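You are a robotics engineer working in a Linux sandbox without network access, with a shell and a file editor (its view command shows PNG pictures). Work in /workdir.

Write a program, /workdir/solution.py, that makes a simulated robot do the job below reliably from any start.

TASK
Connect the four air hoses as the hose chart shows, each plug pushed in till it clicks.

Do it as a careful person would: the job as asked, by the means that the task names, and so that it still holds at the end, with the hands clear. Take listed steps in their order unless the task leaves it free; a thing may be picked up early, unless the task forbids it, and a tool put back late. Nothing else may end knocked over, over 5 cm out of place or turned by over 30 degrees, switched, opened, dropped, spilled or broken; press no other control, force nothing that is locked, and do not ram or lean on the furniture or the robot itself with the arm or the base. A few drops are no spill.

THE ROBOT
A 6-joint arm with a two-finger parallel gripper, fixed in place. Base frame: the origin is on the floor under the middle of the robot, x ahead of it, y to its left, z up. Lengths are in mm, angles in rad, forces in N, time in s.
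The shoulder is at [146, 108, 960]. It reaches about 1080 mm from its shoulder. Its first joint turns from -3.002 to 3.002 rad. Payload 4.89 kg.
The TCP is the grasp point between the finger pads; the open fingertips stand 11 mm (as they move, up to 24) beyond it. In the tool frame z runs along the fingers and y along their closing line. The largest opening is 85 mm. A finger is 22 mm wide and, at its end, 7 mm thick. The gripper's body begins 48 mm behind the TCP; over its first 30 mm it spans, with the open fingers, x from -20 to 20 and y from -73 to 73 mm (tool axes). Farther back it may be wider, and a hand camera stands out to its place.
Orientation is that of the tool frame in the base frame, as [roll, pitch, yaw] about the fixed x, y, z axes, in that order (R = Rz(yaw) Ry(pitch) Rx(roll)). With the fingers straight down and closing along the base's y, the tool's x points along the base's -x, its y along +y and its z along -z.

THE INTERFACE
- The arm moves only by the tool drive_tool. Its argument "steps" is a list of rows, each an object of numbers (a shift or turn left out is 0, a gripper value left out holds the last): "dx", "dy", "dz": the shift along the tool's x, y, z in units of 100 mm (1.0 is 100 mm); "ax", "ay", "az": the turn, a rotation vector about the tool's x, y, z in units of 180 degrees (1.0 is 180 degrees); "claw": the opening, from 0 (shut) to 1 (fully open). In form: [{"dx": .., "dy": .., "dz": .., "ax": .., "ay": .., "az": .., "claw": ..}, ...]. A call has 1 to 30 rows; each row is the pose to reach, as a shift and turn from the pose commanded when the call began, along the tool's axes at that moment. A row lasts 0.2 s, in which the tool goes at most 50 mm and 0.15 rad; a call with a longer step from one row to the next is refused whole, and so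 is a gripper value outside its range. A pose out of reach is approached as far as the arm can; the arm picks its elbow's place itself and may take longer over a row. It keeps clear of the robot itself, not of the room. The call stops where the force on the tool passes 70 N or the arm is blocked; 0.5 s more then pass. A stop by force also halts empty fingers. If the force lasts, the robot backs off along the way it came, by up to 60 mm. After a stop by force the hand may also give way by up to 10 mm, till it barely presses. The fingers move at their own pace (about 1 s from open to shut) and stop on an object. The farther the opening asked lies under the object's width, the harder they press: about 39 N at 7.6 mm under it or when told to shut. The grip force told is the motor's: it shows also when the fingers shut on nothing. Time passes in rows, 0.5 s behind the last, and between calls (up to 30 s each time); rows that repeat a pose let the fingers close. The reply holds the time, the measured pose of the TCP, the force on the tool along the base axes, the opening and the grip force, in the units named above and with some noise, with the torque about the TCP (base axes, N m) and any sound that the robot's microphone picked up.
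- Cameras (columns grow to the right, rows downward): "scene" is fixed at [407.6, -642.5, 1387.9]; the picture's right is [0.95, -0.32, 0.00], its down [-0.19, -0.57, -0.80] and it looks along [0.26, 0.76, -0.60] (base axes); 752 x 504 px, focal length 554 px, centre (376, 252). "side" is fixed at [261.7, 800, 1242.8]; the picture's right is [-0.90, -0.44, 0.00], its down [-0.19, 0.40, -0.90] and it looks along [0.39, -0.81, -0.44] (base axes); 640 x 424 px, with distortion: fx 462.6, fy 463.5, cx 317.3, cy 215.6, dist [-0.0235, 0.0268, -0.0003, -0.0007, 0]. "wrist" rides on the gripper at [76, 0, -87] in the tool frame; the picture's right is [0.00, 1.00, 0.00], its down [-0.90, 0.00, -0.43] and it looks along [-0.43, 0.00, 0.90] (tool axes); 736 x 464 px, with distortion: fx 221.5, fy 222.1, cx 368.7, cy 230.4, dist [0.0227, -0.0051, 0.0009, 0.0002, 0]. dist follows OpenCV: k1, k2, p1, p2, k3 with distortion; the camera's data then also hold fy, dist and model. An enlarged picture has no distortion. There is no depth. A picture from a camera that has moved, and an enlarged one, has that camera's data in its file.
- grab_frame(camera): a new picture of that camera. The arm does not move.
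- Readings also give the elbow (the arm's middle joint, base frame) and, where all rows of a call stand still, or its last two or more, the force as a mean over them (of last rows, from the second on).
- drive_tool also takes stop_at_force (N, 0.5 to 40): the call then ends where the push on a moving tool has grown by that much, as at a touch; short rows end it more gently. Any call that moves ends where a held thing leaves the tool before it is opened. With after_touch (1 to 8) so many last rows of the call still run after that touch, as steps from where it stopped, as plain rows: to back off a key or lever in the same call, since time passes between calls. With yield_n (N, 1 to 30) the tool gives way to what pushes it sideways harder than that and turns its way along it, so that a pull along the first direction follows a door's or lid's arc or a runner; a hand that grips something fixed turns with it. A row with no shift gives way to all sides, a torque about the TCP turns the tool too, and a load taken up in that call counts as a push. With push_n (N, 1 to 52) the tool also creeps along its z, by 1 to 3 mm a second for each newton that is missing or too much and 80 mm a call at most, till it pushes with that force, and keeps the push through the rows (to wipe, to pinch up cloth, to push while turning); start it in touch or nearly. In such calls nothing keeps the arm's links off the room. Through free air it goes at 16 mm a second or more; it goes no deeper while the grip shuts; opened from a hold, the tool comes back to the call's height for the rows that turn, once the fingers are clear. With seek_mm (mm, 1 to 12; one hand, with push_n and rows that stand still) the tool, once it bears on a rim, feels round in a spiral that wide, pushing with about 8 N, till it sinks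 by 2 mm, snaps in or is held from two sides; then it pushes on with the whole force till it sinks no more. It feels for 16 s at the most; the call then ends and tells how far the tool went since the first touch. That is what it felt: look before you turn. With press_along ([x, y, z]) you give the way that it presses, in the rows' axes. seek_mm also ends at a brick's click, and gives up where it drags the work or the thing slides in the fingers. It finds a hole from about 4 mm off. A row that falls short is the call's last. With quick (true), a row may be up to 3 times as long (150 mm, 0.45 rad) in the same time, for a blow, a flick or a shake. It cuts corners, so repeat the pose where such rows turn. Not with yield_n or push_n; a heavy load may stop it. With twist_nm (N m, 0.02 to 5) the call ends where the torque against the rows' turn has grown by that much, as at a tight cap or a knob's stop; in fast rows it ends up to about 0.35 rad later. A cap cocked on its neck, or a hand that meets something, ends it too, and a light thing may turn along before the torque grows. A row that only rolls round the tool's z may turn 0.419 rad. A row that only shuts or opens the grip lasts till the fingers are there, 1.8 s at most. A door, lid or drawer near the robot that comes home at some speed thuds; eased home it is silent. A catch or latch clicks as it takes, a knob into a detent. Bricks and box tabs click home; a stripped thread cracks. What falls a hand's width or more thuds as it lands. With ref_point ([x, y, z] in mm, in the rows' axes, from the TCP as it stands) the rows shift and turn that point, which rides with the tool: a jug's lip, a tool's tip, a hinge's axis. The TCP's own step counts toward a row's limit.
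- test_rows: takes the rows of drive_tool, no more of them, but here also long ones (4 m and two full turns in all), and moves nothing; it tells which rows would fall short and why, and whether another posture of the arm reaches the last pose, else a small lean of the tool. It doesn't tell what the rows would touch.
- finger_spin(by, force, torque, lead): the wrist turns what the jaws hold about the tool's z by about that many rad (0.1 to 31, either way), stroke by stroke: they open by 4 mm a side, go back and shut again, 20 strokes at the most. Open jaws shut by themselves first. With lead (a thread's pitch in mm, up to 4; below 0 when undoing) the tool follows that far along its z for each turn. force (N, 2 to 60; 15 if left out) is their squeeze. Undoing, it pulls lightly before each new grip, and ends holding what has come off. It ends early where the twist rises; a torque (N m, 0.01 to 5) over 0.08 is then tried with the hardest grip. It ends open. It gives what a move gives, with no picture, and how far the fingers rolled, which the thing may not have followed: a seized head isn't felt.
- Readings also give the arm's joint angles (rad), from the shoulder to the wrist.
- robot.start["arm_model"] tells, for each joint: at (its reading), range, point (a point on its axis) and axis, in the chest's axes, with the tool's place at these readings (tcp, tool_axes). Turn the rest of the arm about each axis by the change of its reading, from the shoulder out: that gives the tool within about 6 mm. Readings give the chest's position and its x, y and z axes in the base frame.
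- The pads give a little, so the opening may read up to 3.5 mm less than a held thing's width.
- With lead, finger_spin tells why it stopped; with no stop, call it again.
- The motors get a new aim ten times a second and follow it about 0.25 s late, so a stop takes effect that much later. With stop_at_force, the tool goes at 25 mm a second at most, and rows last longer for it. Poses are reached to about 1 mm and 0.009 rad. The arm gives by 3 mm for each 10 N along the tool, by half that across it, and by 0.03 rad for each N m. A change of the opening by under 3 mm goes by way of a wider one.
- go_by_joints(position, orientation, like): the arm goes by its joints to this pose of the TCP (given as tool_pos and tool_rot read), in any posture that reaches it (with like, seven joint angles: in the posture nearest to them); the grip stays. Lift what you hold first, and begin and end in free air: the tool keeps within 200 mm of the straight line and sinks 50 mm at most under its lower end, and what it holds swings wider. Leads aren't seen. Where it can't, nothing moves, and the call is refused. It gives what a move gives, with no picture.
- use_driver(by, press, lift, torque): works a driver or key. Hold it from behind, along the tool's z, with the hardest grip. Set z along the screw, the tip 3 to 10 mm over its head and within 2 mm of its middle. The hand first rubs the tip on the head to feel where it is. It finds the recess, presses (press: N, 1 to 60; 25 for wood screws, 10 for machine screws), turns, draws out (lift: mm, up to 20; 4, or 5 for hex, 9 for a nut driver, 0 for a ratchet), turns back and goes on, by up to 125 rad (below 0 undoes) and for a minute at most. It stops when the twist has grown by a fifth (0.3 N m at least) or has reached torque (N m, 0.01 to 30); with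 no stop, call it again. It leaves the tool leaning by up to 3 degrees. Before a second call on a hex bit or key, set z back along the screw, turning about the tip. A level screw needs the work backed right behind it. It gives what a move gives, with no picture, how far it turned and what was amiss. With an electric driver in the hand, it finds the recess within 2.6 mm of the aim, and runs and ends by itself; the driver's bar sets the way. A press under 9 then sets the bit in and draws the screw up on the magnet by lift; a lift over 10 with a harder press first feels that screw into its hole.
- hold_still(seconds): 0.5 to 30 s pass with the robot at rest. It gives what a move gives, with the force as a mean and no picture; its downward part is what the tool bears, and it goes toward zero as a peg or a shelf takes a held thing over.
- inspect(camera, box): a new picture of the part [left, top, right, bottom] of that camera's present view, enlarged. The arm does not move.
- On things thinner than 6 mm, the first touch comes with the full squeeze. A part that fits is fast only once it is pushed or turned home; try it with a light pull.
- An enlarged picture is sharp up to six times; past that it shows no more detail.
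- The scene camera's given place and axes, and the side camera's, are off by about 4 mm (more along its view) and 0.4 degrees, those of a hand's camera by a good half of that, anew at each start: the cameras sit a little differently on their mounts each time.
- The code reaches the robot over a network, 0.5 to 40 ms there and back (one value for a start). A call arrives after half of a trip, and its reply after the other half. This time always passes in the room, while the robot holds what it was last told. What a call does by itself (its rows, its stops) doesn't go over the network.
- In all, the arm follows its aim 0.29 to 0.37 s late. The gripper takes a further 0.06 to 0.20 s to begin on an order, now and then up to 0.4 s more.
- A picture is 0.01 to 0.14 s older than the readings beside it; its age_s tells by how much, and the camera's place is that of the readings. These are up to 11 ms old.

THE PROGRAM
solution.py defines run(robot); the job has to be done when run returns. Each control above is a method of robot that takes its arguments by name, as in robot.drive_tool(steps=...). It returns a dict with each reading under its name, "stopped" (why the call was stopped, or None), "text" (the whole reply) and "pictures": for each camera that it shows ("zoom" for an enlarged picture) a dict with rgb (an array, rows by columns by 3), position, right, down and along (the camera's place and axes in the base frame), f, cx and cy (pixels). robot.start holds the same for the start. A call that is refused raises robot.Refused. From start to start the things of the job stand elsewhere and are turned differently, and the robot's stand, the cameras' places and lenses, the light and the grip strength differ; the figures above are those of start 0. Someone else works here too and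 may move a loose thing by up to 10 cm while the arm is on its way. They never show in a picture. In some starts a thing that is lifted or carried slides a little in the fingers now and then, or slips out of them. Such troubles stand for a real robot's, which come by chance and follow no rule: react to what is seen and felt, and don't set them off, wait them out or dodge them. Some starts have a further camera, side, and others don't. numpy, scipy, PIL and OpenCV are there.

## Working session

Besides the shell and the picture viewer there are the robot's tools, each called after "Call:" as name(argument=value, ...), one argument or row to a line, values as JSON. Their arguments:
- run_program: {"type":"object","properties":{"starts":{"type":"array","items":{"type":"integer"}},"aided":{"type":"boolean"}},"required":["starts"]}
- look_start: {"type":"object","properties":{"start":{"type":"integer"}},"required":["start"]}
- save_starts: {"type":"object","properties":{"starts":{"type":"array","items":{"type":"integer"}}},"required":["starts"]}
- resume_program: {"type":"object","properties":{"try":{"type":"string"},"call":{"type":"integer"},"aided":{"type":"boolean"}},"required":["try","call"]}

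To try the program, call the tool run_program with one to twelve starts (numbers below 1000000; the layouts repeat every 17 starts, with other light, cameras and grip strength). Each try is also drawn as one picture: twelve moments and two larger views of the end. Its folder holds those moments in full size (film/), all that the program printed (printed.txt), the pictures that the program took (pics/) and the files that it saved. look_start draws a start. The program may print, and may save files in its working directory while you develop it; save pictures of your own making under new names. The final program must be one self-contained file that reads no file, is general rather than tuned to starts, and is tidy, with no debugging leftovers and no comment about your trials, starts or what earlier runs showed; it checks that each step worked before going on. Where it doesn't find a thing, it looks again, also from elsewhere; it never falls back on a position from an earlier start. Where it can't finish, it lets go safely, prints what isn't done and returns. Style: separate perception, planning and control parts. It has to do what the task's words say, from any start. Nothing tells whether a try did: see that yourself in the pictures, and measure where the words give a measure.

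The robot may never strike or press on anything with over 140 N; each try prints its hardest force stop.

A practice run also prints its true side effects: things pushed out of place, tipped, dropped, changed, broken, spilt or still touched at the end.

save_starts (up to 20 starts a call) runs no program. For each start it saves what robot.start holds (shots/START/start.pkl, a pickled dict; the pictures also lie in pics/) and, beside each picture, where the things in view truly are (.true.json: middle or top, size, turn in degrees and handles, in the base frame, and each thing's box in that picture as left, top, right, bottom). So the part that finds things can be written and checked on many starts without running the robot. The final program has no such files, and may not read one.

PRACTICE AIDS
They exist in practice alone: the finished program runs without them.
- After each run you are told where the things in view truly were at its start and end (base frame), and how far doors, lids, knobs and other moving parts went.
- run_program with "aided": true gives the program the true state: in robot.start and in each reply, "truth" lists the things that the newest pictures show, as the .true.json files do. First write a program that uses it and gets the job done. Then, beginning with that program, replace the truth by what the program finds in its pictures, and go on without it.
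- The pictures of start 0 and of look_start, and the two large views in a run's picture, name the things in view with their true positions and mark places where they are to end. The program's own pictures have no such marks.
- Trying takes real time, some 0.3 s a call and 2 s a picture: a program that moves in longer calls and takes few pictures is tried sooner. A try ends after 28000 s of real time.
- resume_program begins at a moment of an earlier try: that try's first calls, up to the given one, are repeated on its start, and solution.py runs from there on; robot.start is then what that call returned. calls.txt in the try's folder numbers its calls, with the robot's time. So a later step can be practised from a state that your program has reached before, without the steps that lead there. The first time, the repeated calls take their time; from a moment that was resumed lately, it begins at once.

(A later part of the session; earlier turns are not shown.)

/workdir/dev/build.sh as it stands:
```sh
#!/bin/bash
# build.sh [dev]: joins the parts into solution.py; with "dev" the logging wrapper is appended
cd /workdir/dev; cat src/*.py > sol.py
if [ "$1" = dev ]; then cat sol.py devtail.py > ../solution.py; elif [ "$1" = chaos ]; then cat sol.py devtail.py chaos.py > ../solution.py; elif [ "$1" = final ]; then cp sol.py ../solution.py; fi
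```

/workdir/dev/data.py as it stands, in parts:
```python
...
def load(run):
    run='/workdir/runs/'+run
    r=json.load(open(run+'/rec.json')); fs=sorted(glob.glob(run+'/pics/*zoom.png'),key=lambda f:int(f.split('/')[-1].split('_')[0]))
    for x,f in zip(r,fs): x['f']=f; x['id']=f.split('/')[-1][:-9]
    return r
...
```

Call:
run_program(
  starts=[1700,1718,1736,1754,1772,1790,1808,1826,1844,1862,1880,1898],
)

```text
start 1700: the program ran to its end; ended at 731 s after 446 calls; force stops 0; side effects: none; picture: runs/017_start1700/film.png
truly, at the start (base frame, mm): blue air hose middle [500.0, 274.0, 744.0]; blue hose plug middle [570.0, 382.0, 748.0], turned -61.0 degrees; blue hose plug middle [629.0, 277.0, 748.0], turned -61.0 degrees; yellow air hose middle [552.0, 86.0, 746.0]; yellow hose plug middle [674.0, 84.0, 748.0], turned -120.0 degrees; yellow hose plug middle [637.0, -8.0, 749.0], turned -111.0 degrees; red air hose middle [571.0, -29.0, 744.0]; red hose plug middle [687.0, 23.0, 748.0], turned -94.0 degrees; red hose plug middle [683.0, -97.0, 748.0], turned -94.0 degrees; green air hose middle [493.0, -182.0, 744.0]; green hose plug middle [613.0, -136.0, 748.0], turned -97.0 degrees; green hose plug middle [599.0, -255.0, 748.0], turned -97.0 degrees
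truly, at the end (base frame, mm): blue air hose middle [646.0, 248.0, 773.0]; blue hose plug middle [748.0, 365.0, 785.0], turned -89.0 degrees; blue hose plug middle [748.0, 130.0, 785.0], turned -90.0 degrees; yellow air hose middle [638.0, 165.0, 768.0]; yellow hose plug middle [748.0, 250.0, 785.0], turned -90.0 degrees; yellow hose plug middle [748.0, 80.0, 785.0], turned -90.0 degrees; red air hose middle [639.0, -55.0, 766.0]; red hose plug middle [748.0, 30.0, 785.0], turned -90.0 degrees; red hose plug middle [748.0, -140.0, 785.0], turned -90.0 degrees; green air hose middle [646.0, -137.0, 772.0]; green hose plug middle [748.0, -20.0, 785.0], turned -90.0 degrees; green hose plug middle [748.0, -254.0, 785.0], turned -91.0 degrees
All four hoses are connected.

start 1718: the program ran to its end; ended at 619 s after 371 calls; force stops 0; side effects: none; picture: runs/017_start1718/film.png
truly, at the start (base frame, mm): blue air hose middle [511.0, 469.0, 744.0]; blue hose plug middle [639.0, 470.0, 748.0], turned -117.0 degrees; blue hose plug middle [585.0, 363.0, 748.0], turned -117.0 degrees; yellow air hose middle [527.0, 263.0, 744.0]; yellow hose plug middle [650.0, 304.0, 748.0], turned -99.0 degrees; yellow hose plug middle [630.0, 185.0, 748.0], turned -99.0 degrees; red air hose middle [533.0, 27.0, 744.0]; red hose plug middle [627.0, 115.0, 748.0], turned -75.0 degrees; red hose plug middle [659.0, -1.0, 748.0], turned -75.0 degrees; green air hose middle [578.0, -224.0, 744.0]; green hose plug middle [658.0, -123.0, 748.0], turned -66.0 degrees; green hose plug middle [707.0, -233.0, 748.0], turned -66.0 degrees
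truly, at the end (base frame, mm): blue air hose middle [646.0, 348.0, 772.0]; blue hose plug middle [748.0, 465.0, 785.0], turned -90.0 degrees; blue hose plug middle [748.0, 230.0, 785.0], turned -90.0 degrees; yellow air hose middle [639.0, 265.0, 767.0]; yellow hose plug middle [748.0, 350.0, 785.0], turned -90.0 degrees; yellow hose plug middle [748.0, 180.0, 785.0], turned -90.0 degrees; red air hose middle [639.0, 45.0, 766.0]; red hose plug middle [748.0, 130.0, 785.0], turned -90.0 degrees; red hose plug middle [748.0, -40.0, 785.0], turned -90.0 degrees; green air hose middle [646.0, -37.0, 772.0]; green hose plug middle [748.0, 80.0, 785.0], turned -90.0 degrees; green hose plug middle [748.0, -155.0, 785.0], turned -90.0 degrees
All four hoses are connected.

start 1736: the program ran to its end; ended at 835 s after 491 calls; force stops 0; side effects: none; picture: runs/017_start1736/film.png
truly, at the start (base frame, mm): blue air hose middle [424.0, 403.0, 746.0]; blue hose plug middle [541.0, 461.0, 748.0], turned -91.0 degrees; blue hose plug middle [535.0, 326.0, 749.0], turned -99.0 degrees; yellow air hose middle [502.0, 334.0, 744.0]; yellow hose plug middle [617.0, 392.0, 748.0], turned -92.0 degrees; yellow hose plug middle [614.0, 272.0, 748.0], turned -90.0 degrees; red air hose middle [477.0, 82.0, 744.0]; red hose plug middle [537.0, 196.0, 748.0], turned -56.0 degrees; red hose plug middle [605.0, 97.0, 748.0], turned -56.0 degrees; green air hose middle [499.0, -62.0, 744.0]; green hose plug middle [624.0, -34.0, 748.0], turned -105.0 degrees; green hose plug middle [593.0, -150.0, 748.0], turned -105.0 degrees
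truly, at the end (base frame, mm): blue air hose middle [596.0, 398.0, 772.0]; blue hose plug middle [698.0, 515.0, 785.0], turned -89.0 degrees; blue hose plug middle [698.0, 280.0, 785.0], turned -91.0 degrees; yellow air hose middle [589.0, 315.0, 767.0]; yellow hose plug middle [698.0, 400.0, 785.0], turned -90.0 degrees; yellow hose plug middle [698.0, 230.0, 785.0], turned -90.0 degrees; red air hose middle [589.0, 95.0, 767.0]; red hose plug middle [698.0, 180.0, 785.0], turned -90.0 degrees; red hose plug middle [698.0, 10.0, 785.0], turned -90.0 degrees; green air hose middle [596.0, 12.0, 772.0]; green hose plug middle [698.0, 130.0, 785.0], turned -89.0 degrees; green hose plug middle [698.0, -105.0, 785.0], turned -90.0 degrees
All four hoses are connected.

start 1754: the program ran to its end; ended at 915 s after 532 calls; force stops 0; side effects: none; picture: runs/017_start1754/film.png
truly, at the start (base frame, mm): blue air hose middle [538.0, 379.0, 744.0]; blue hose plug middle [663.0, 410.0, 748.0], turned -104.0 degrees; blue hose plug middle [635.0, 294.0, 748.0], turned -104.0 degrees; yellow air hose middle [605.0, 135.0, 746.0]; yellow hose plug middle [725.0, 140.0, 748.0], turned -120.0 degrees; yellow hose plug middle [691.0, 31.0, 749.0], turned -116.0 degrees; red air hose middle [597.0, 26.0, 746.0]; red hose plug middle [717.0, 85.0, 748.0], turned -90.0 degrees; red hose plug middle [703.0, -29.0, 750.0], turned -84.0 degrees; green air hose middle [539.0, -90.0, 747.0]; green hose plug middle [665.0, -101.0, 749.0], turned -125.0 degrees; green hose plug middle [605.0, -199.0, 748.0], turned -119.0 degrees; gold heel piece middle [478.0, -553.0, 754.0], turned -90.0 degrees
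truly, at the end (base frame, mm): blue air hose middle [696.0, 298.0, 772.0]; blue hose plug middle [798.0, 415.0, 785.0], turned -89.0 degrees; blue hose plug middle [798.0, 180.0, 785.0], turned -91.0 degrees; yellow air hose middle [689.0, 215.0, 768.0]; yellow hose plug middle [798.0, 300.0, 785.0], turned -90.0 degrees; yellow hose plug middle [798.0, 130.0, 785.0], turned -90.0 degrees; red air hose middle [689.0, -5.0, 767.0]; red hose plug middle [798.0, 80.0, 785.0], turned -90.0 degrees; red hose plug middle [798.0, -90.0, 785.0], turned -90.0 degrees; green air hose middle [696.0, -88.0, 772.0]; green hose plug middle [798.0, 30.0, 785.0], turned -89.0 degrees; green hose plug middle [798.0, -205.0, 785.0], turned -91.0 degrees
All four hoses are connected.

start 1772: the program ran to its end; ended at 785 s after 461 calls; force stops 0; side effects: none; picture: runs/017_start1772/film.png
truly, at the start (base frame, mm): blue air hose middle [525.0, 383.0, 744.0]; blue hose plug middle [649.0, 418.0, 748.0], turned -102.0 degrees; blue hose plug middle [625.0, 301.0, 748.0], turned -102.0 degrees; yellow air hose middle [505.0, 172.0, 746.0]; yellow hose plug middle [641.0, 180.0, 748.0], turned -113.0 degrees; yellow hose plug middle [565.0, 50.0, 749.0], turned -128.0 degrees; red air hose middle [563.0, 76.0, 744.0]; red hose plug middle [685.0, 110.0, 748.0], turned -103.0 degrees; red hose plug middle [663.0, -8.0, 748.0], turned -103.0 degrees; green air hose middle [538.0, -269.0, 744.0]; green hose plug middle [646.0, -199.0, 748.0], turned -85.0 degrees; green hose plug middle [657.0, -319.0, 748.0], turned -85.0 degrees
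truly, at the end (base frame, mm): blue air hose middle [646.0, 249.0, 772.0]; blue hose plug middle [748.0, 365.0, 785.0], turned -90.0 degrees; blue hose plug middle [748.0, 131.0, 785.0], turned -91.0 degrees; yellow air hose middle [639.0, 165.0, 767.0]; yellow hose plug middle [748.0, 250.0, 785.0], turned -90.0 degrees; yellow hose plug middle [748.0, 80.0, 785.0], turned -90.0 degrees; red air hose middle [639.0, -55.0, 767.0]; red hose plug middle [748.0, 30.0, 785.0], turned -90.0 degrees; red hose plug middle [748.0, -140.0, 785.0], turned -90.0 degrees; green air hose middle [646.0, -138.0, 772.0]; green hose plug middle [748.0, -21.0, 785.0], turned -88.0 degrees; green hose plug middle [748.0, -255.0, 785.0], turned -90.0 degrees
All four hoses are connected.

start 1790: the program ran to its end; ended at 902 s after 550 calls; force stops 0; side effects: none; picture: runs/017_start1790/film.png
truly, at the start (base frame, mm): blue air hose middle [565.0, 357.0, 742.0]; blue hose plug middle [686.0, 404.0, 748.0], turned -96.0 degrees; blue hose plug middle [672.0, 287.0, 749.0], turned -96.0 degrees; yellow air hose middle [666.0, 243.0, 744.0]; yellow hose plug middle [765.0, 325.0, 748.0], turned -78.0 degrees; yellow hose plug middle [790.0, 208.0, 748.0], turned -78.0 degrees; red air hose middle [636.0, 35.0, 744.0]; red hose plug middle [703.0, 145.0, 748.0], turned -59.0 degrees; red hose plug middle [765.0, 41.0, 748.0], turned -59.0 degrees; green air hose middle [635.0, -128.0, 744.0]; green hose plug middle [726.0, -37.0, 748.0], turned -73.0 degrees; green hose plug middle [762.0, -152.0, 748.0], turned -73.0 degrees
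truly, at the end (base frame, mm): blue air hose middle [746.0, 347.0, 772.0]; blue hose plug middle [848.0, 465.0, 785.0], turned -89.0 degrees; blue hose plug middle [848.0, 230.0, 785.0], turned -91.0 degrees; yellow air hose middle [739.0, 265.0, 767.0]; yellow hose plug middle [848.0, 350.0, 785.0], turned -90.0 degrees; yellow hose plug middle [848.0, 180.0, 785.0], turned -90.0 degrees; red air hose middle [739.0, 45.0, 767.0]; red hose plug middle [848.0, 130.0, 785.0], turned -90.0 degrees; red hose plug middle [848.0, -40.0, 785.0], turned -90.0 degrees; green air hose middle [746.0, -37.0, 772.0]; green hose plug middle [848.0, 80.0, 785.0], turned -90.0 degrees; green hose plug middle [848.0, -154.0, 785.0], turned -91.0 degrees
All four hoses are connected.

start 1808: the program ran to its end; ended at 710 s after 413 calls; force stops 0; side effects: none; picture: runs/017_start1808/film.png
truly, at the start (base frame, mm): blue air hose middle [605.0, 479.0, 744.0]; blue hose plug middle [715.0, 544.0, 748.0], turned -87.0 degrees; blue hose plug middle [722.0, 425.0, 748.0], turned -87.0 degrees; yellow air hose middle [636.0, 280.0, 744.0]; yellow hose plug middle [750.0, 340.0, 748.0], turned -90.0 degrees; yellow hose plug middle [750.0, 220.0, 748.0], turned -90.0 degrees; red air hose middle [637.0, 114.0, 744.0]; red hose plug middle [762.0, 147.0, 748.0], turned -103.0 degrees; red hose plug middle [735.0, 30.0, 748.0], turned -103.0 degrees; green air hose middle [644.0, -115.0, 744.0]; green hose plug middle [751.0, -43.0, 748.0], turned -84.0 degrees; green hose plug middle [764.0, -162.0, 748.0], turned -84.0 degrees
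truly, at the end (base frame, mm): blue air hose middle [746.0, 398.0, 772.0]; blue hose plug middle [848.0, 515.0, 785.0], turned -89.0 degrees; blue hose plug middle [848.0, 281.0, 785.0], turned -91.0 degrees; yellow air hose middle [739.0, 315.0, 767.0]; yellow hose plug middle [848.0, 400.0, 785.0], turned -90.0 degrees; yellow hose plug middle [848.0, 230.0, 785.0], turned -90.0 degrees; red air hose middle [739.0, 95.0, 767.0]; red hose plug middle [848.0, 180.0, 785.0], turned -90.0 degrees; red hose plug middle [848.0, 10.0, 785.0], turned -90.0 degrees; green air hose middle [746.0, 13.0, 772.0]; green hose plug middle [848.0, 130.0, 785.0], turned -90.0 degrees; green hose plug middle [848.0, -105.0, 785.0], turned -91.0 degrees
All four hoses are connected.

start 1826: the program ran to its end; ended at 954 s after 562 calls; force stops 0; side effects: none; picture: runs/017_start1826/film.png
truly, at the start (base frame, mm): blue air hose middle [601.0, 335.0, 744.0]; blue hose plug middle [729.0, 321.0, 748.0], turned -124.0 degrees; blue hose plug middle [662.0, 221.0, 748.0], turned -124.0 degrees; yellow air hose middle [608.0, 16.0, 749.0]; yellow hose plug middle [677.0, 129.0, 749.0], turned -57.0 degrees; yellow hose plug middle [741.0, 9.0, 749.0], turned -68.0 degrees; red air hose middle [598.0, 19.0, 744.0]; red hose plug middle [719.0, 71.0, 748.0], turned -92.0 degrees; red hose plug middle [704.0, -42.0, 748.0], turned -89.0 degrees; green air hose middle [589.0, -136.0, 744.0]; green hose plug middle [710.0, -92.0, 748.0], turned -98.0 degrees; green hose plug middle [694.0, -211.0, 748.0], turned -98.0 degrees
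truly, at the end (base frame, mm): blue air hose middle [695.0, 298.0, 772.0]; blue hose plug middle [798.0, 415.0, 785.0], turned -89.0 degrees; blue hose plug middle [798.0, 181.0, 785.0], turned -91.0 degrees; yellow air hose middle [689.0, 215.0, 767.0]; yellow hose plug middle [798.0, 300.0, 785.0], turned -90.0 degrees; yellow hose plug middle [798.0, 130.0, 785.0], turned -90.0 degrees; red air hose middle [689.0, -5.0, 767.0]; red hose plug middle [798.0, 80.0, 785.0], turned -90.0 degrees; red hose plug middle [798.0, -90.0, 785.0], turned -90.0 degrees; green air hose middle [696.0, -87.0, 772.0]; green hose plug middle [798.0, 30.0, 785.0], turned -90.0 degrees; green hose plug middle [798.0, -205.0, 785.0], turned -90.0 degrees
All four hoses are connected.

start 1844: the program ran to its end; ended at 617 s after 377 calls; force stops 0; side effects: none; picture: runs/017_start1844/film.png
truly, at the start (base frame, mm): blue air hose middle [573.0, 413.0, 744.0]; blue hose plug middle [659.0, 509.0, 748.0], turned -70.0 degrees; blue hose plug middle [701.0, 397.0, 748.0], turned -70.0 degrees; yellow air hose middle [515.0, 252.0, 744.0]; yellow hose plug middle [638.0, 289.0, 748.0], turned -101.0 degrees; yellow hose plug middle [615.0, 171.0, 748.0], turned -101.0 degrees; red air hose middle [532.0, 92.0, 744.0]; red hose plug middle [659.0, 115.0, 748.0], turned -107.0 degrees; red hose plug middle [623.0, 1.0, 748.0], turned -107.0 degrees; green air hose middle [558.0, -131.0, 744.0]; green hose plug middle [685.0, -114.0, 748.0], turned -110.0 degrees; green hose plug middle [644.0, -226.0, 748.0], turned -110.0 degrees
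truly, at the end (base frame, mm): blue air hose middle [646.0, 348.0, 772.0]; blue hose plug middle [748.0, 465.0, 785.0], turned -89.0 degrees; blue hose plug middle [748.0, 231.0, 785.0], turned -91.0 degrees; yellow air hose middle [638.0, 265.0, 767.0]; yellow hose plug middle [748.0, 350.0, 785.0], turned -90.0 degrees; yellow hose plug middle [748.0, 180.0, 785.0], turned -90.0 degrees; red air hose middle [639.0, 45.0, 767.0]; red hose plug middle [748.0, 130.0, 785.0], turned -90.0 degrees; red hose plug middle [748.0, -40.0, 785.0], turned -90.0 degrees; green air hose middle [646.0, -37.0, 772.0]; green hose plug middle [748.0, 80.0, 785.0], turned -89.0 degrees; green hose plug middle [748.0, -154.0, 785.0], turned -91.0 degrees
All four hoses are connected.

start 1862: the program ran to its end; ended at 677 s after 388 calls; force stops 0; side effects: none; picture: runs/017_start1862/film.png
truly, at the start (base frame, mm): blue air hose middle [671.0, 289.0, 744.0]; blue hose plug middle [729.0, 405.0, 748.0], turned -54.0 degrees; blue hose plug middle [799.0, 307.0, 748.0], turned -54.0 degrees; yellow air hose middle [703.0, 70.0, 744.0]; yellow hose plug middle [768.0, 180.0, 748.0], turned -61.0 degrees; yellow hose plug middle [832.0, 78.0, 748.0], turned -57.0 degrees; red air hose middle [685.0, -94.0, 744.0]; red hose plug middle [777.0, -20.0, 748.0], turned -80.0 degrees; red hose plug middle [811.0, -103.0, 748.0], turned -69.0 degrees; green air hose middle [711.0, -257.0, 744.0]; green hose plug middle [807.0, -171.0, 748.0], turned -76.0 degrees; green hose plug middle [836.0, -288.0, 748.0], turned -76.0 degrees
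truly, at the end (base frame, mm): blue air hose middle [796.0, 247.0, 772.0]; blue hose plug middle [898.0, 365.0, 785.0], turned -89.0 degrees; blue hose plug middle [898.0, 131.0, 785.0], turned -90.0 degrees; yellow air hose middle [789.0, 165.0, 767.0]; yellow hose plug middle [898.0, 250.0, 785.0], turned -90.0 degrees; yellow hose plug middle [898.0, 80.0, 785.0], turned -90.0 degrees; red air hose middle [789.0, -55.0, 767.0]; red hose plug middle [898.0, 30.0, 785.0], turned -90.0 degrees; red hose plug middle [898.0, -140.0, 785.0], turned -90.0 degrees; green air hose middle [796.0, -137.0, 772.0]; green hose plug middle [898.0, -20.0, 785.0], turned -89.0 degrees; green hose plug middle [898.0, -254.0, 785.0], turned -91.0 degrees
All four hoses are connected.

start 1880: the program ran to its end; ended at 762 s after 455 calls; force stops 0; side effects: none; picture: runs/017_start1880/film.png
truly, at the start (base frame, mm): blue air hose middle [504.0, 491.0, 744.0]; blue hose plug middle [614.0, 559.0, 748.0], turned -86.0 degrees; blue hose plug middle [622.0, 439.0, 748.0], turned -86.0 degrees; yellow air hose middle [564.0, 301.0, 744.0]; yellow hose plug middle [670.0, 376.0, 748.0], turned -83.0 degrees; yellow hose plug middle [685.0, 257.0, 748.0], turned -83.0 degrees; red air hose middle [552.0, 160.0, 744.0]; red hose plug middle [666.0, 218.0, 748.0], turned -91.0 degrees; red hose plug middle [665.0, 98.0, 748.0], turned -91.0 degrees; green air hose middle [515.0, -52.0, 744.0]; green hose plug middle [637.0, -12.0, 748.0], turned -99.0 degrees; green hose plug middle [617.0, -130.0, 748.0], turned -99.0 degrees
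truly, at the end (base frame, mm): blue air hose middle [646.0, 398.0, 772.0]; blue hose plug middle [748.0, 515.0, 785.0], turned -90.0 degrees; blue hose plug middle [748.0, 281.0, 785.0], turned -91.0 degrees; yellow air hose middle [638.0, 316.0, 767.0]; yellow hose plug middle [747.0, 400.0, 785.0], turned -90.0 degrees; yellow hose plug middle [748.0, 230.0, 785.0], turned -90.0 degrees; red air hose middle [639.0, 95.0, 767.0]; red hose plug middle [748.0, 180.0, 785.0], turned -90.0 degrees; red hose plug middle [748.0, 10.0, 785.0], turned -90.0 degrees; green air hose middle [646.0, 13.0, 772.0]; green hose plug middle [748.0, 130.0, 785.0], turned -89.0 degrees; green hose plug middle [748.0, -105.0, 785.0], turned -91.0 degrees
All four hoses are connected.

start 1898: the program ran to its end; ended at 948 s after 545 calls; force stops 0; side effects: none; picture: runs/017_start1898/film.png
truly, at the start (base frame, mm): blue air hose middle [675.0, 442.0, 744.0]; blue hose plug middle [803.0, 439.0, 748.0], turned -119.0 degrees; blue hose plug middle [745.0, 334.0, 748.0], turned -119.0 degrees; yellow air hose middle [647.0, 132.0, 746.0]; yellow hose plug middle [748.0, 219.0, 748.0], turned -74.0 degrees; yellow hose plug middle [764.0, 109.0, 748.0], turned -71.0 degrees; red air hose middle [655.0, 13.0, 746.0]; red hose plug middle [773.0, 56.0, 749.0], turned -100.0 degrees; red hose plug middle [764.0, -59.0, 748.0], turned -97.0 degrees; green air hose middle [604.0, -263.0, 744.0]; green hose plug middle [658.0, -146.0, 748.0], turned -52.0 degrees; green hose plug middle [731.0, -241.0, 748.0], turned -52.0 degrees
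truly, at the end (base frame, mm): blue air hose middle [746.0, 248.0, 772.0]; blue hose plug middle [848.0, 365.0, 785.0], turned -89.0 degrees; blue hose plug middle [848.0, 131.0, 785.0], turned -91.0 degrees; yellow air hose middle [739.0, 165.0, 767.0]; yellow hose plug middle [848.0, 250.0, 785.0], turned -90.0 degrees; yellow hose plug middle [848.0, 80.0, 785.0], turned -90.0 degrees; red air hose middle [739.0, -55.0, 768.0]; red hose plug middle [848.0, 30.0, 785.0], turned -90.0 degrees; red hose plug middle [848.0, -140.0, 785.0], turned -90.0 degrees; green air hose middle [746.0, -137.0, 772.0]; green hose plug middle [848.0, -20.0, 785.0], turned -89.0 degrees; green hose plug middle [848.0, -254.0, 785.0], turned -91.0 degrees
All four hoses are connected.
```

```bash
cd /workdir; head -c 1500 runs/017_start1700/calls.txt; echo; sed -n '100,125p' runs/017_start1700/calls.txt | cut -c1-260; ls runs/017_start1700; cat dev/audit.py
```

```text
1 2.1 s drive_tool
2 2.1 s inspect
3 4.7 s drive_tool
4 4.7 s inspect
5 6.6 s drive_tool
6 6.6 s inspect
7 8.8 s drive_tool
8 8.8 s inspect
9 10.7 s drive_tool
10 10.7 s inspect
11 12.9 s drive_tool
12 12.9 s inspect
13 14.8 s drive_tool
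14 14.8 s inspect
15 17.0 s drive_tool
16 17.0 s inspect
17 18.9 s drive_tool
18 18.9 s inspect
19 21.1 s drive_tool
20 21.1 s inspect
21 25.0 s drive_tool
22 25.0 s inspect
23 26.9 s drive_tool
24 26.9 s inspect
25 28.9 s drive_tool
26 28.9 s inspect
27 30.8 s drive_tool
28 30.8 s inspect
29 32.7 s drive_tool
30 32.7 s inspect
31 34.6 s drive_tool
32 34.6 s inspect
33 42.0 s drive_tool
34 42.0 s inspect
35 46.7 s drive_tool
36 49.4 s drive_tool
37 51.2 s drive_tool
38 52.2 s drive_tool
39 53.5 s drive_tool
40 55.2 s drive_tool
41 60.7 s drive_tool
42 62.5 s drive_tool
43 63.7 s drive_tool
44 65.3 s drive_tool
45 67.5 s drive_tool
46 67.5 s inspect
47 69.5 s drive_tool
48 69.5 s inspect
49 71.4 s drive_tool
50 71.4 s inspect
51 73.5 s drive_tool
52 73.5 s inspect
53 75.4 s drive_tool
54 75.4 s inspect
55 77.4 s drive_tool
56 77.4 s inspect
57 83.8 s drive_tool
58 83.8 s inspect
59 86.9 s drive_tool
60 89.7 s drive_tool
61 91.5 s drive_tool
62 92.6 s drive_tool
63 93.8 s drive_tool
64 95.9 s drive_tool
65 100.8 s drive_tool
66 102.9 s drive_tool
67 104.1 s drive_tool
68 105.8 s drive_tool
69 108.4 s drive_tool
70 108.4 s inspect
71 110.3 s drive_tool
72 110.4 s inspect
73 112.3 s drive_tool
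74 112.3 s inspect
75 114.3 s drive_tool
76 114.3 s i
100 156.4 s drive_tool
101 156.4 s inspect
102 158.3 s drive_tool
103 158.3 s inspect
104 166.4 s drive_tool
105 166.4 s inspect
106 170.8 s drive_tool
107 173.5 s drive_tool
108 175.3 s drive_tool
109 176.3 s drive_tool
110 177.7 s drive_tool
111 179.4 s drive_tool
112 181.9 s drive_tool
113 183.6 s drive_tool
114 184.8 s drive_tool
115 186.5 s drive_tool
116 188.3 s drive_tool
117 188.3 s inspect
118 190.2 s drive_tool
119 190.3 s inspect
120 192.2 s drive_tool
121 192.2 s inspect
122 194.2 s drive_tool
123 194.2 s inspect
124 196.1 s drive_tool
125 196.1 s inspect
calls.txt
film
film.png
pics
printed.txt
solution.py
import re,glob,sys,numpy as np
np.set_printoptions(precision=1,suppress=True,linewidth=200)
num=lambda s:np.array([float(x) for x in re.findall(r'-?\d+\.?\d*',s)])
for d in sorted(glob.glob('/workdir/runs/'+sys.argv[1]+'_start*')):
    L=open(d+'/log.txt').read().splitlines(); slides=[]; errs=[]; prev=None; act=''; moves=[]; fmax=0
    for l in L:
        if l.startswith('  held') and 'None' not in l:
            v=num(l); slides.append(np.r_[v[6:9]-v[1:4],v[9:11]-v[4:6]])
            if len(v)>13: errs.append(v[6:9]-v[11:14])
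        if l.startswith('SCENE'):
            cur={m[0]:num(m[1]).reshape(2,3) for m in re.findall(r'([byrg])\[(\(.*?\))\]',l)}
            if prev:
                for c in cur:
                    if c in prev and c!=act and np.abs(cur[c]-prev[c]).max()>12: moves.append((l.split()[1],act,c,np.abs(cur[c]-prev[c]).max()))
            prev=cur
        if l.startswith(('SHIFT','CONNECT')): act=l.split()[1][0]
    if slides: print(d[14:],'slide',np.abs(slides).max(0),'err',np.abs(errs).max(0) if errs else '',[f'{a}:{b}>{c}{e:.0f}' for a,b,c,e in moves])
```

View /workdir/runs/017_start1826/film.png

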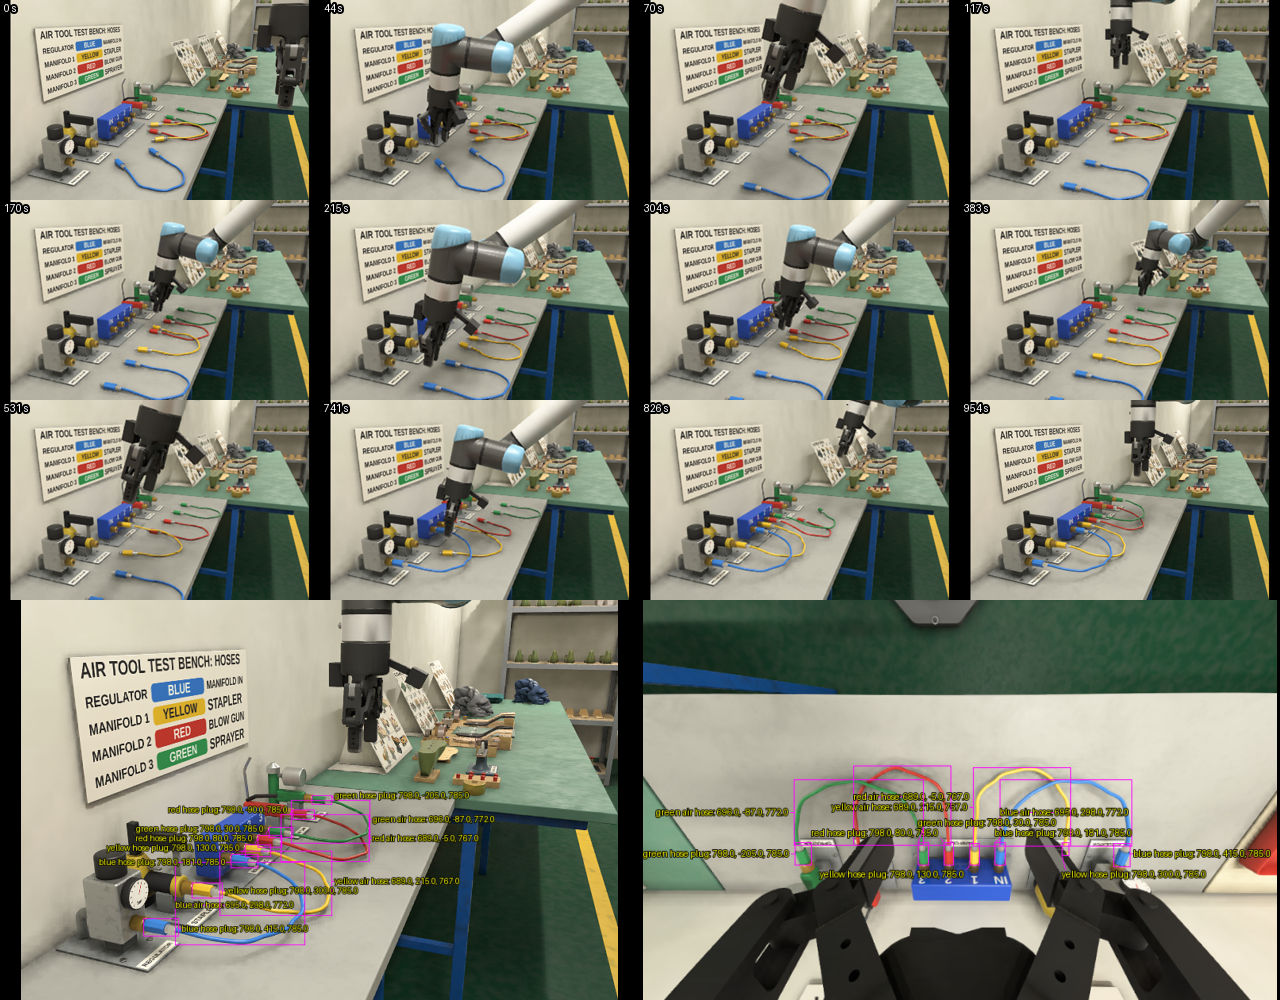

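```bash
cd /workdir; cat runs/017_start1700/pics/002_zoom.json | head -c 700; echo; cat > dev/seq.py <<'E'
import glob,json,sys,re,itertools
from PIL import Image
# classifies the enlarged pictures of a clean run by their box, to count surveys, hovers, in-hand checks and seating checks
for d in sorted(glob.glob('/workdir/runs/'+sys.argv[1]+'_start*')):
    fs=sorted(glob.glob(d+'/pics/*_zoom.json'),key=lambda f:int(f.split('/')[-1].split('_')[0]))
    ks=[]
    for f in fs:
        j=json.load(open(f)); w,h=Image.open(f[:-4]+'png').size
        ks.append((w/j['f'],(j['cy']-h/2)/j['f']))
    base=ks[0][0]/736
    name=lambda k:min([(736,'O'),(380,'K'),(460,'S'),(160,'h' if k[1]<0.18 else 'g'),(124,'H')],key=lambda t:abs(t[0]*base-k[0]))[1]
    s=''.join(map(name,ks)); s=s.replace('SSSSSS','.')
    print(d[14:],s,'H',s.count('H'),'g',s.count('g'))
E
python dev/seq.py 017
```

```text
{"position": [468.4, -21.2, 1025.8], "right": [-0.0022, 1.0, 0.0006], "down": [0.4806, 0.0005, 0.8769], "along": [0.8769, 0.0022, -0.4806], "f": 223.4, "cx": 369.1, "cy": 229.9, "age_s": 0.076}
017_start1700 OOKKKKKKKK.h.h.h.h.h.h.hH.h.hH.hH.hH.hH.hH.hH.hH.gggggggg H 8 g 8
017_start1718 OOKKKKKKKK.h.h.hH.h.hH.h.hH.hH.hH.hH.hH.hH.gggggggg H 8 g 8
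017_start1736 OOKKKKKKKK.h.h.h.h.h.h.h.hH.h.hH.h.hH.hH.hH.hH.hH.hH.gggggggg H 8 g 8
017_start1754 OOKKKKKKKK.h.h.h.h.h.h.h.h.h.hH.h.hH.h.hH.hH.hH.hH.hH.hH.gggggggg H 8 g 8
017_start1772 OOKKKKKKKK.h.h.h.h.h.h.hH.h.hH.h.hH.hH.hH.hH.hH.hH.gggggggg H 8 g 8
017_start1790 OOKKKKKKKK.h.h.h.h.h.h.h.h.h.hH.h.hH.h.hH.hH.hH.hH.hH.hH.gggggggg H 8 g 8
017_start1808 OOKKKKKKKK.h.h.h.h.hH.h.hH.h.hH.hH.hH.hH.hH.hH.gggggggg H 8 g 8
017_start1826 OOKKKKKKKK.h.h.h.h.h.h.h.h.h.h.hH.h.hH.h.hH.hH.hH.hH.hH.hH.gggggggg H 8 g 8
017_start1844 OOKKKKKKKK.h.h.hH.h.hH.h.hH.hH.hH.hH.hH.hH.gggggggg H 8 g 8
017_start1862 OOKKKKKKKK.h.h.h.hH.h.hH.h.hH.hH.hH.hH.hH.hH.gggggggg H 8 g 8
017_start1880 OOKKKKKKKK.h.h.h.h.h.hH.h.hH.h.hH.hH.hH.hH.hH.hH.gggggggg H 8 g 8
017_start1898 OOKKKKKKKK.h.h.h.h.h.h.h.h.h.h.hH.h.hH.hH.hH.hH.hH.hH.hH.gggggggg H 8 g 8
```

```bash
cd /workdir/dev; ./build.sh dev; python -c "
import random
random.seed(5)
print([17*random.randrange(200,58000)+l for l in (12,13,14,15,16,13,11,7,3,14,16,2)])"
```

```text
[697386, 287993, 829835, 402847, 889337, 772646, 940944, 827720, 729830, 593926, 35716, 939643]
```

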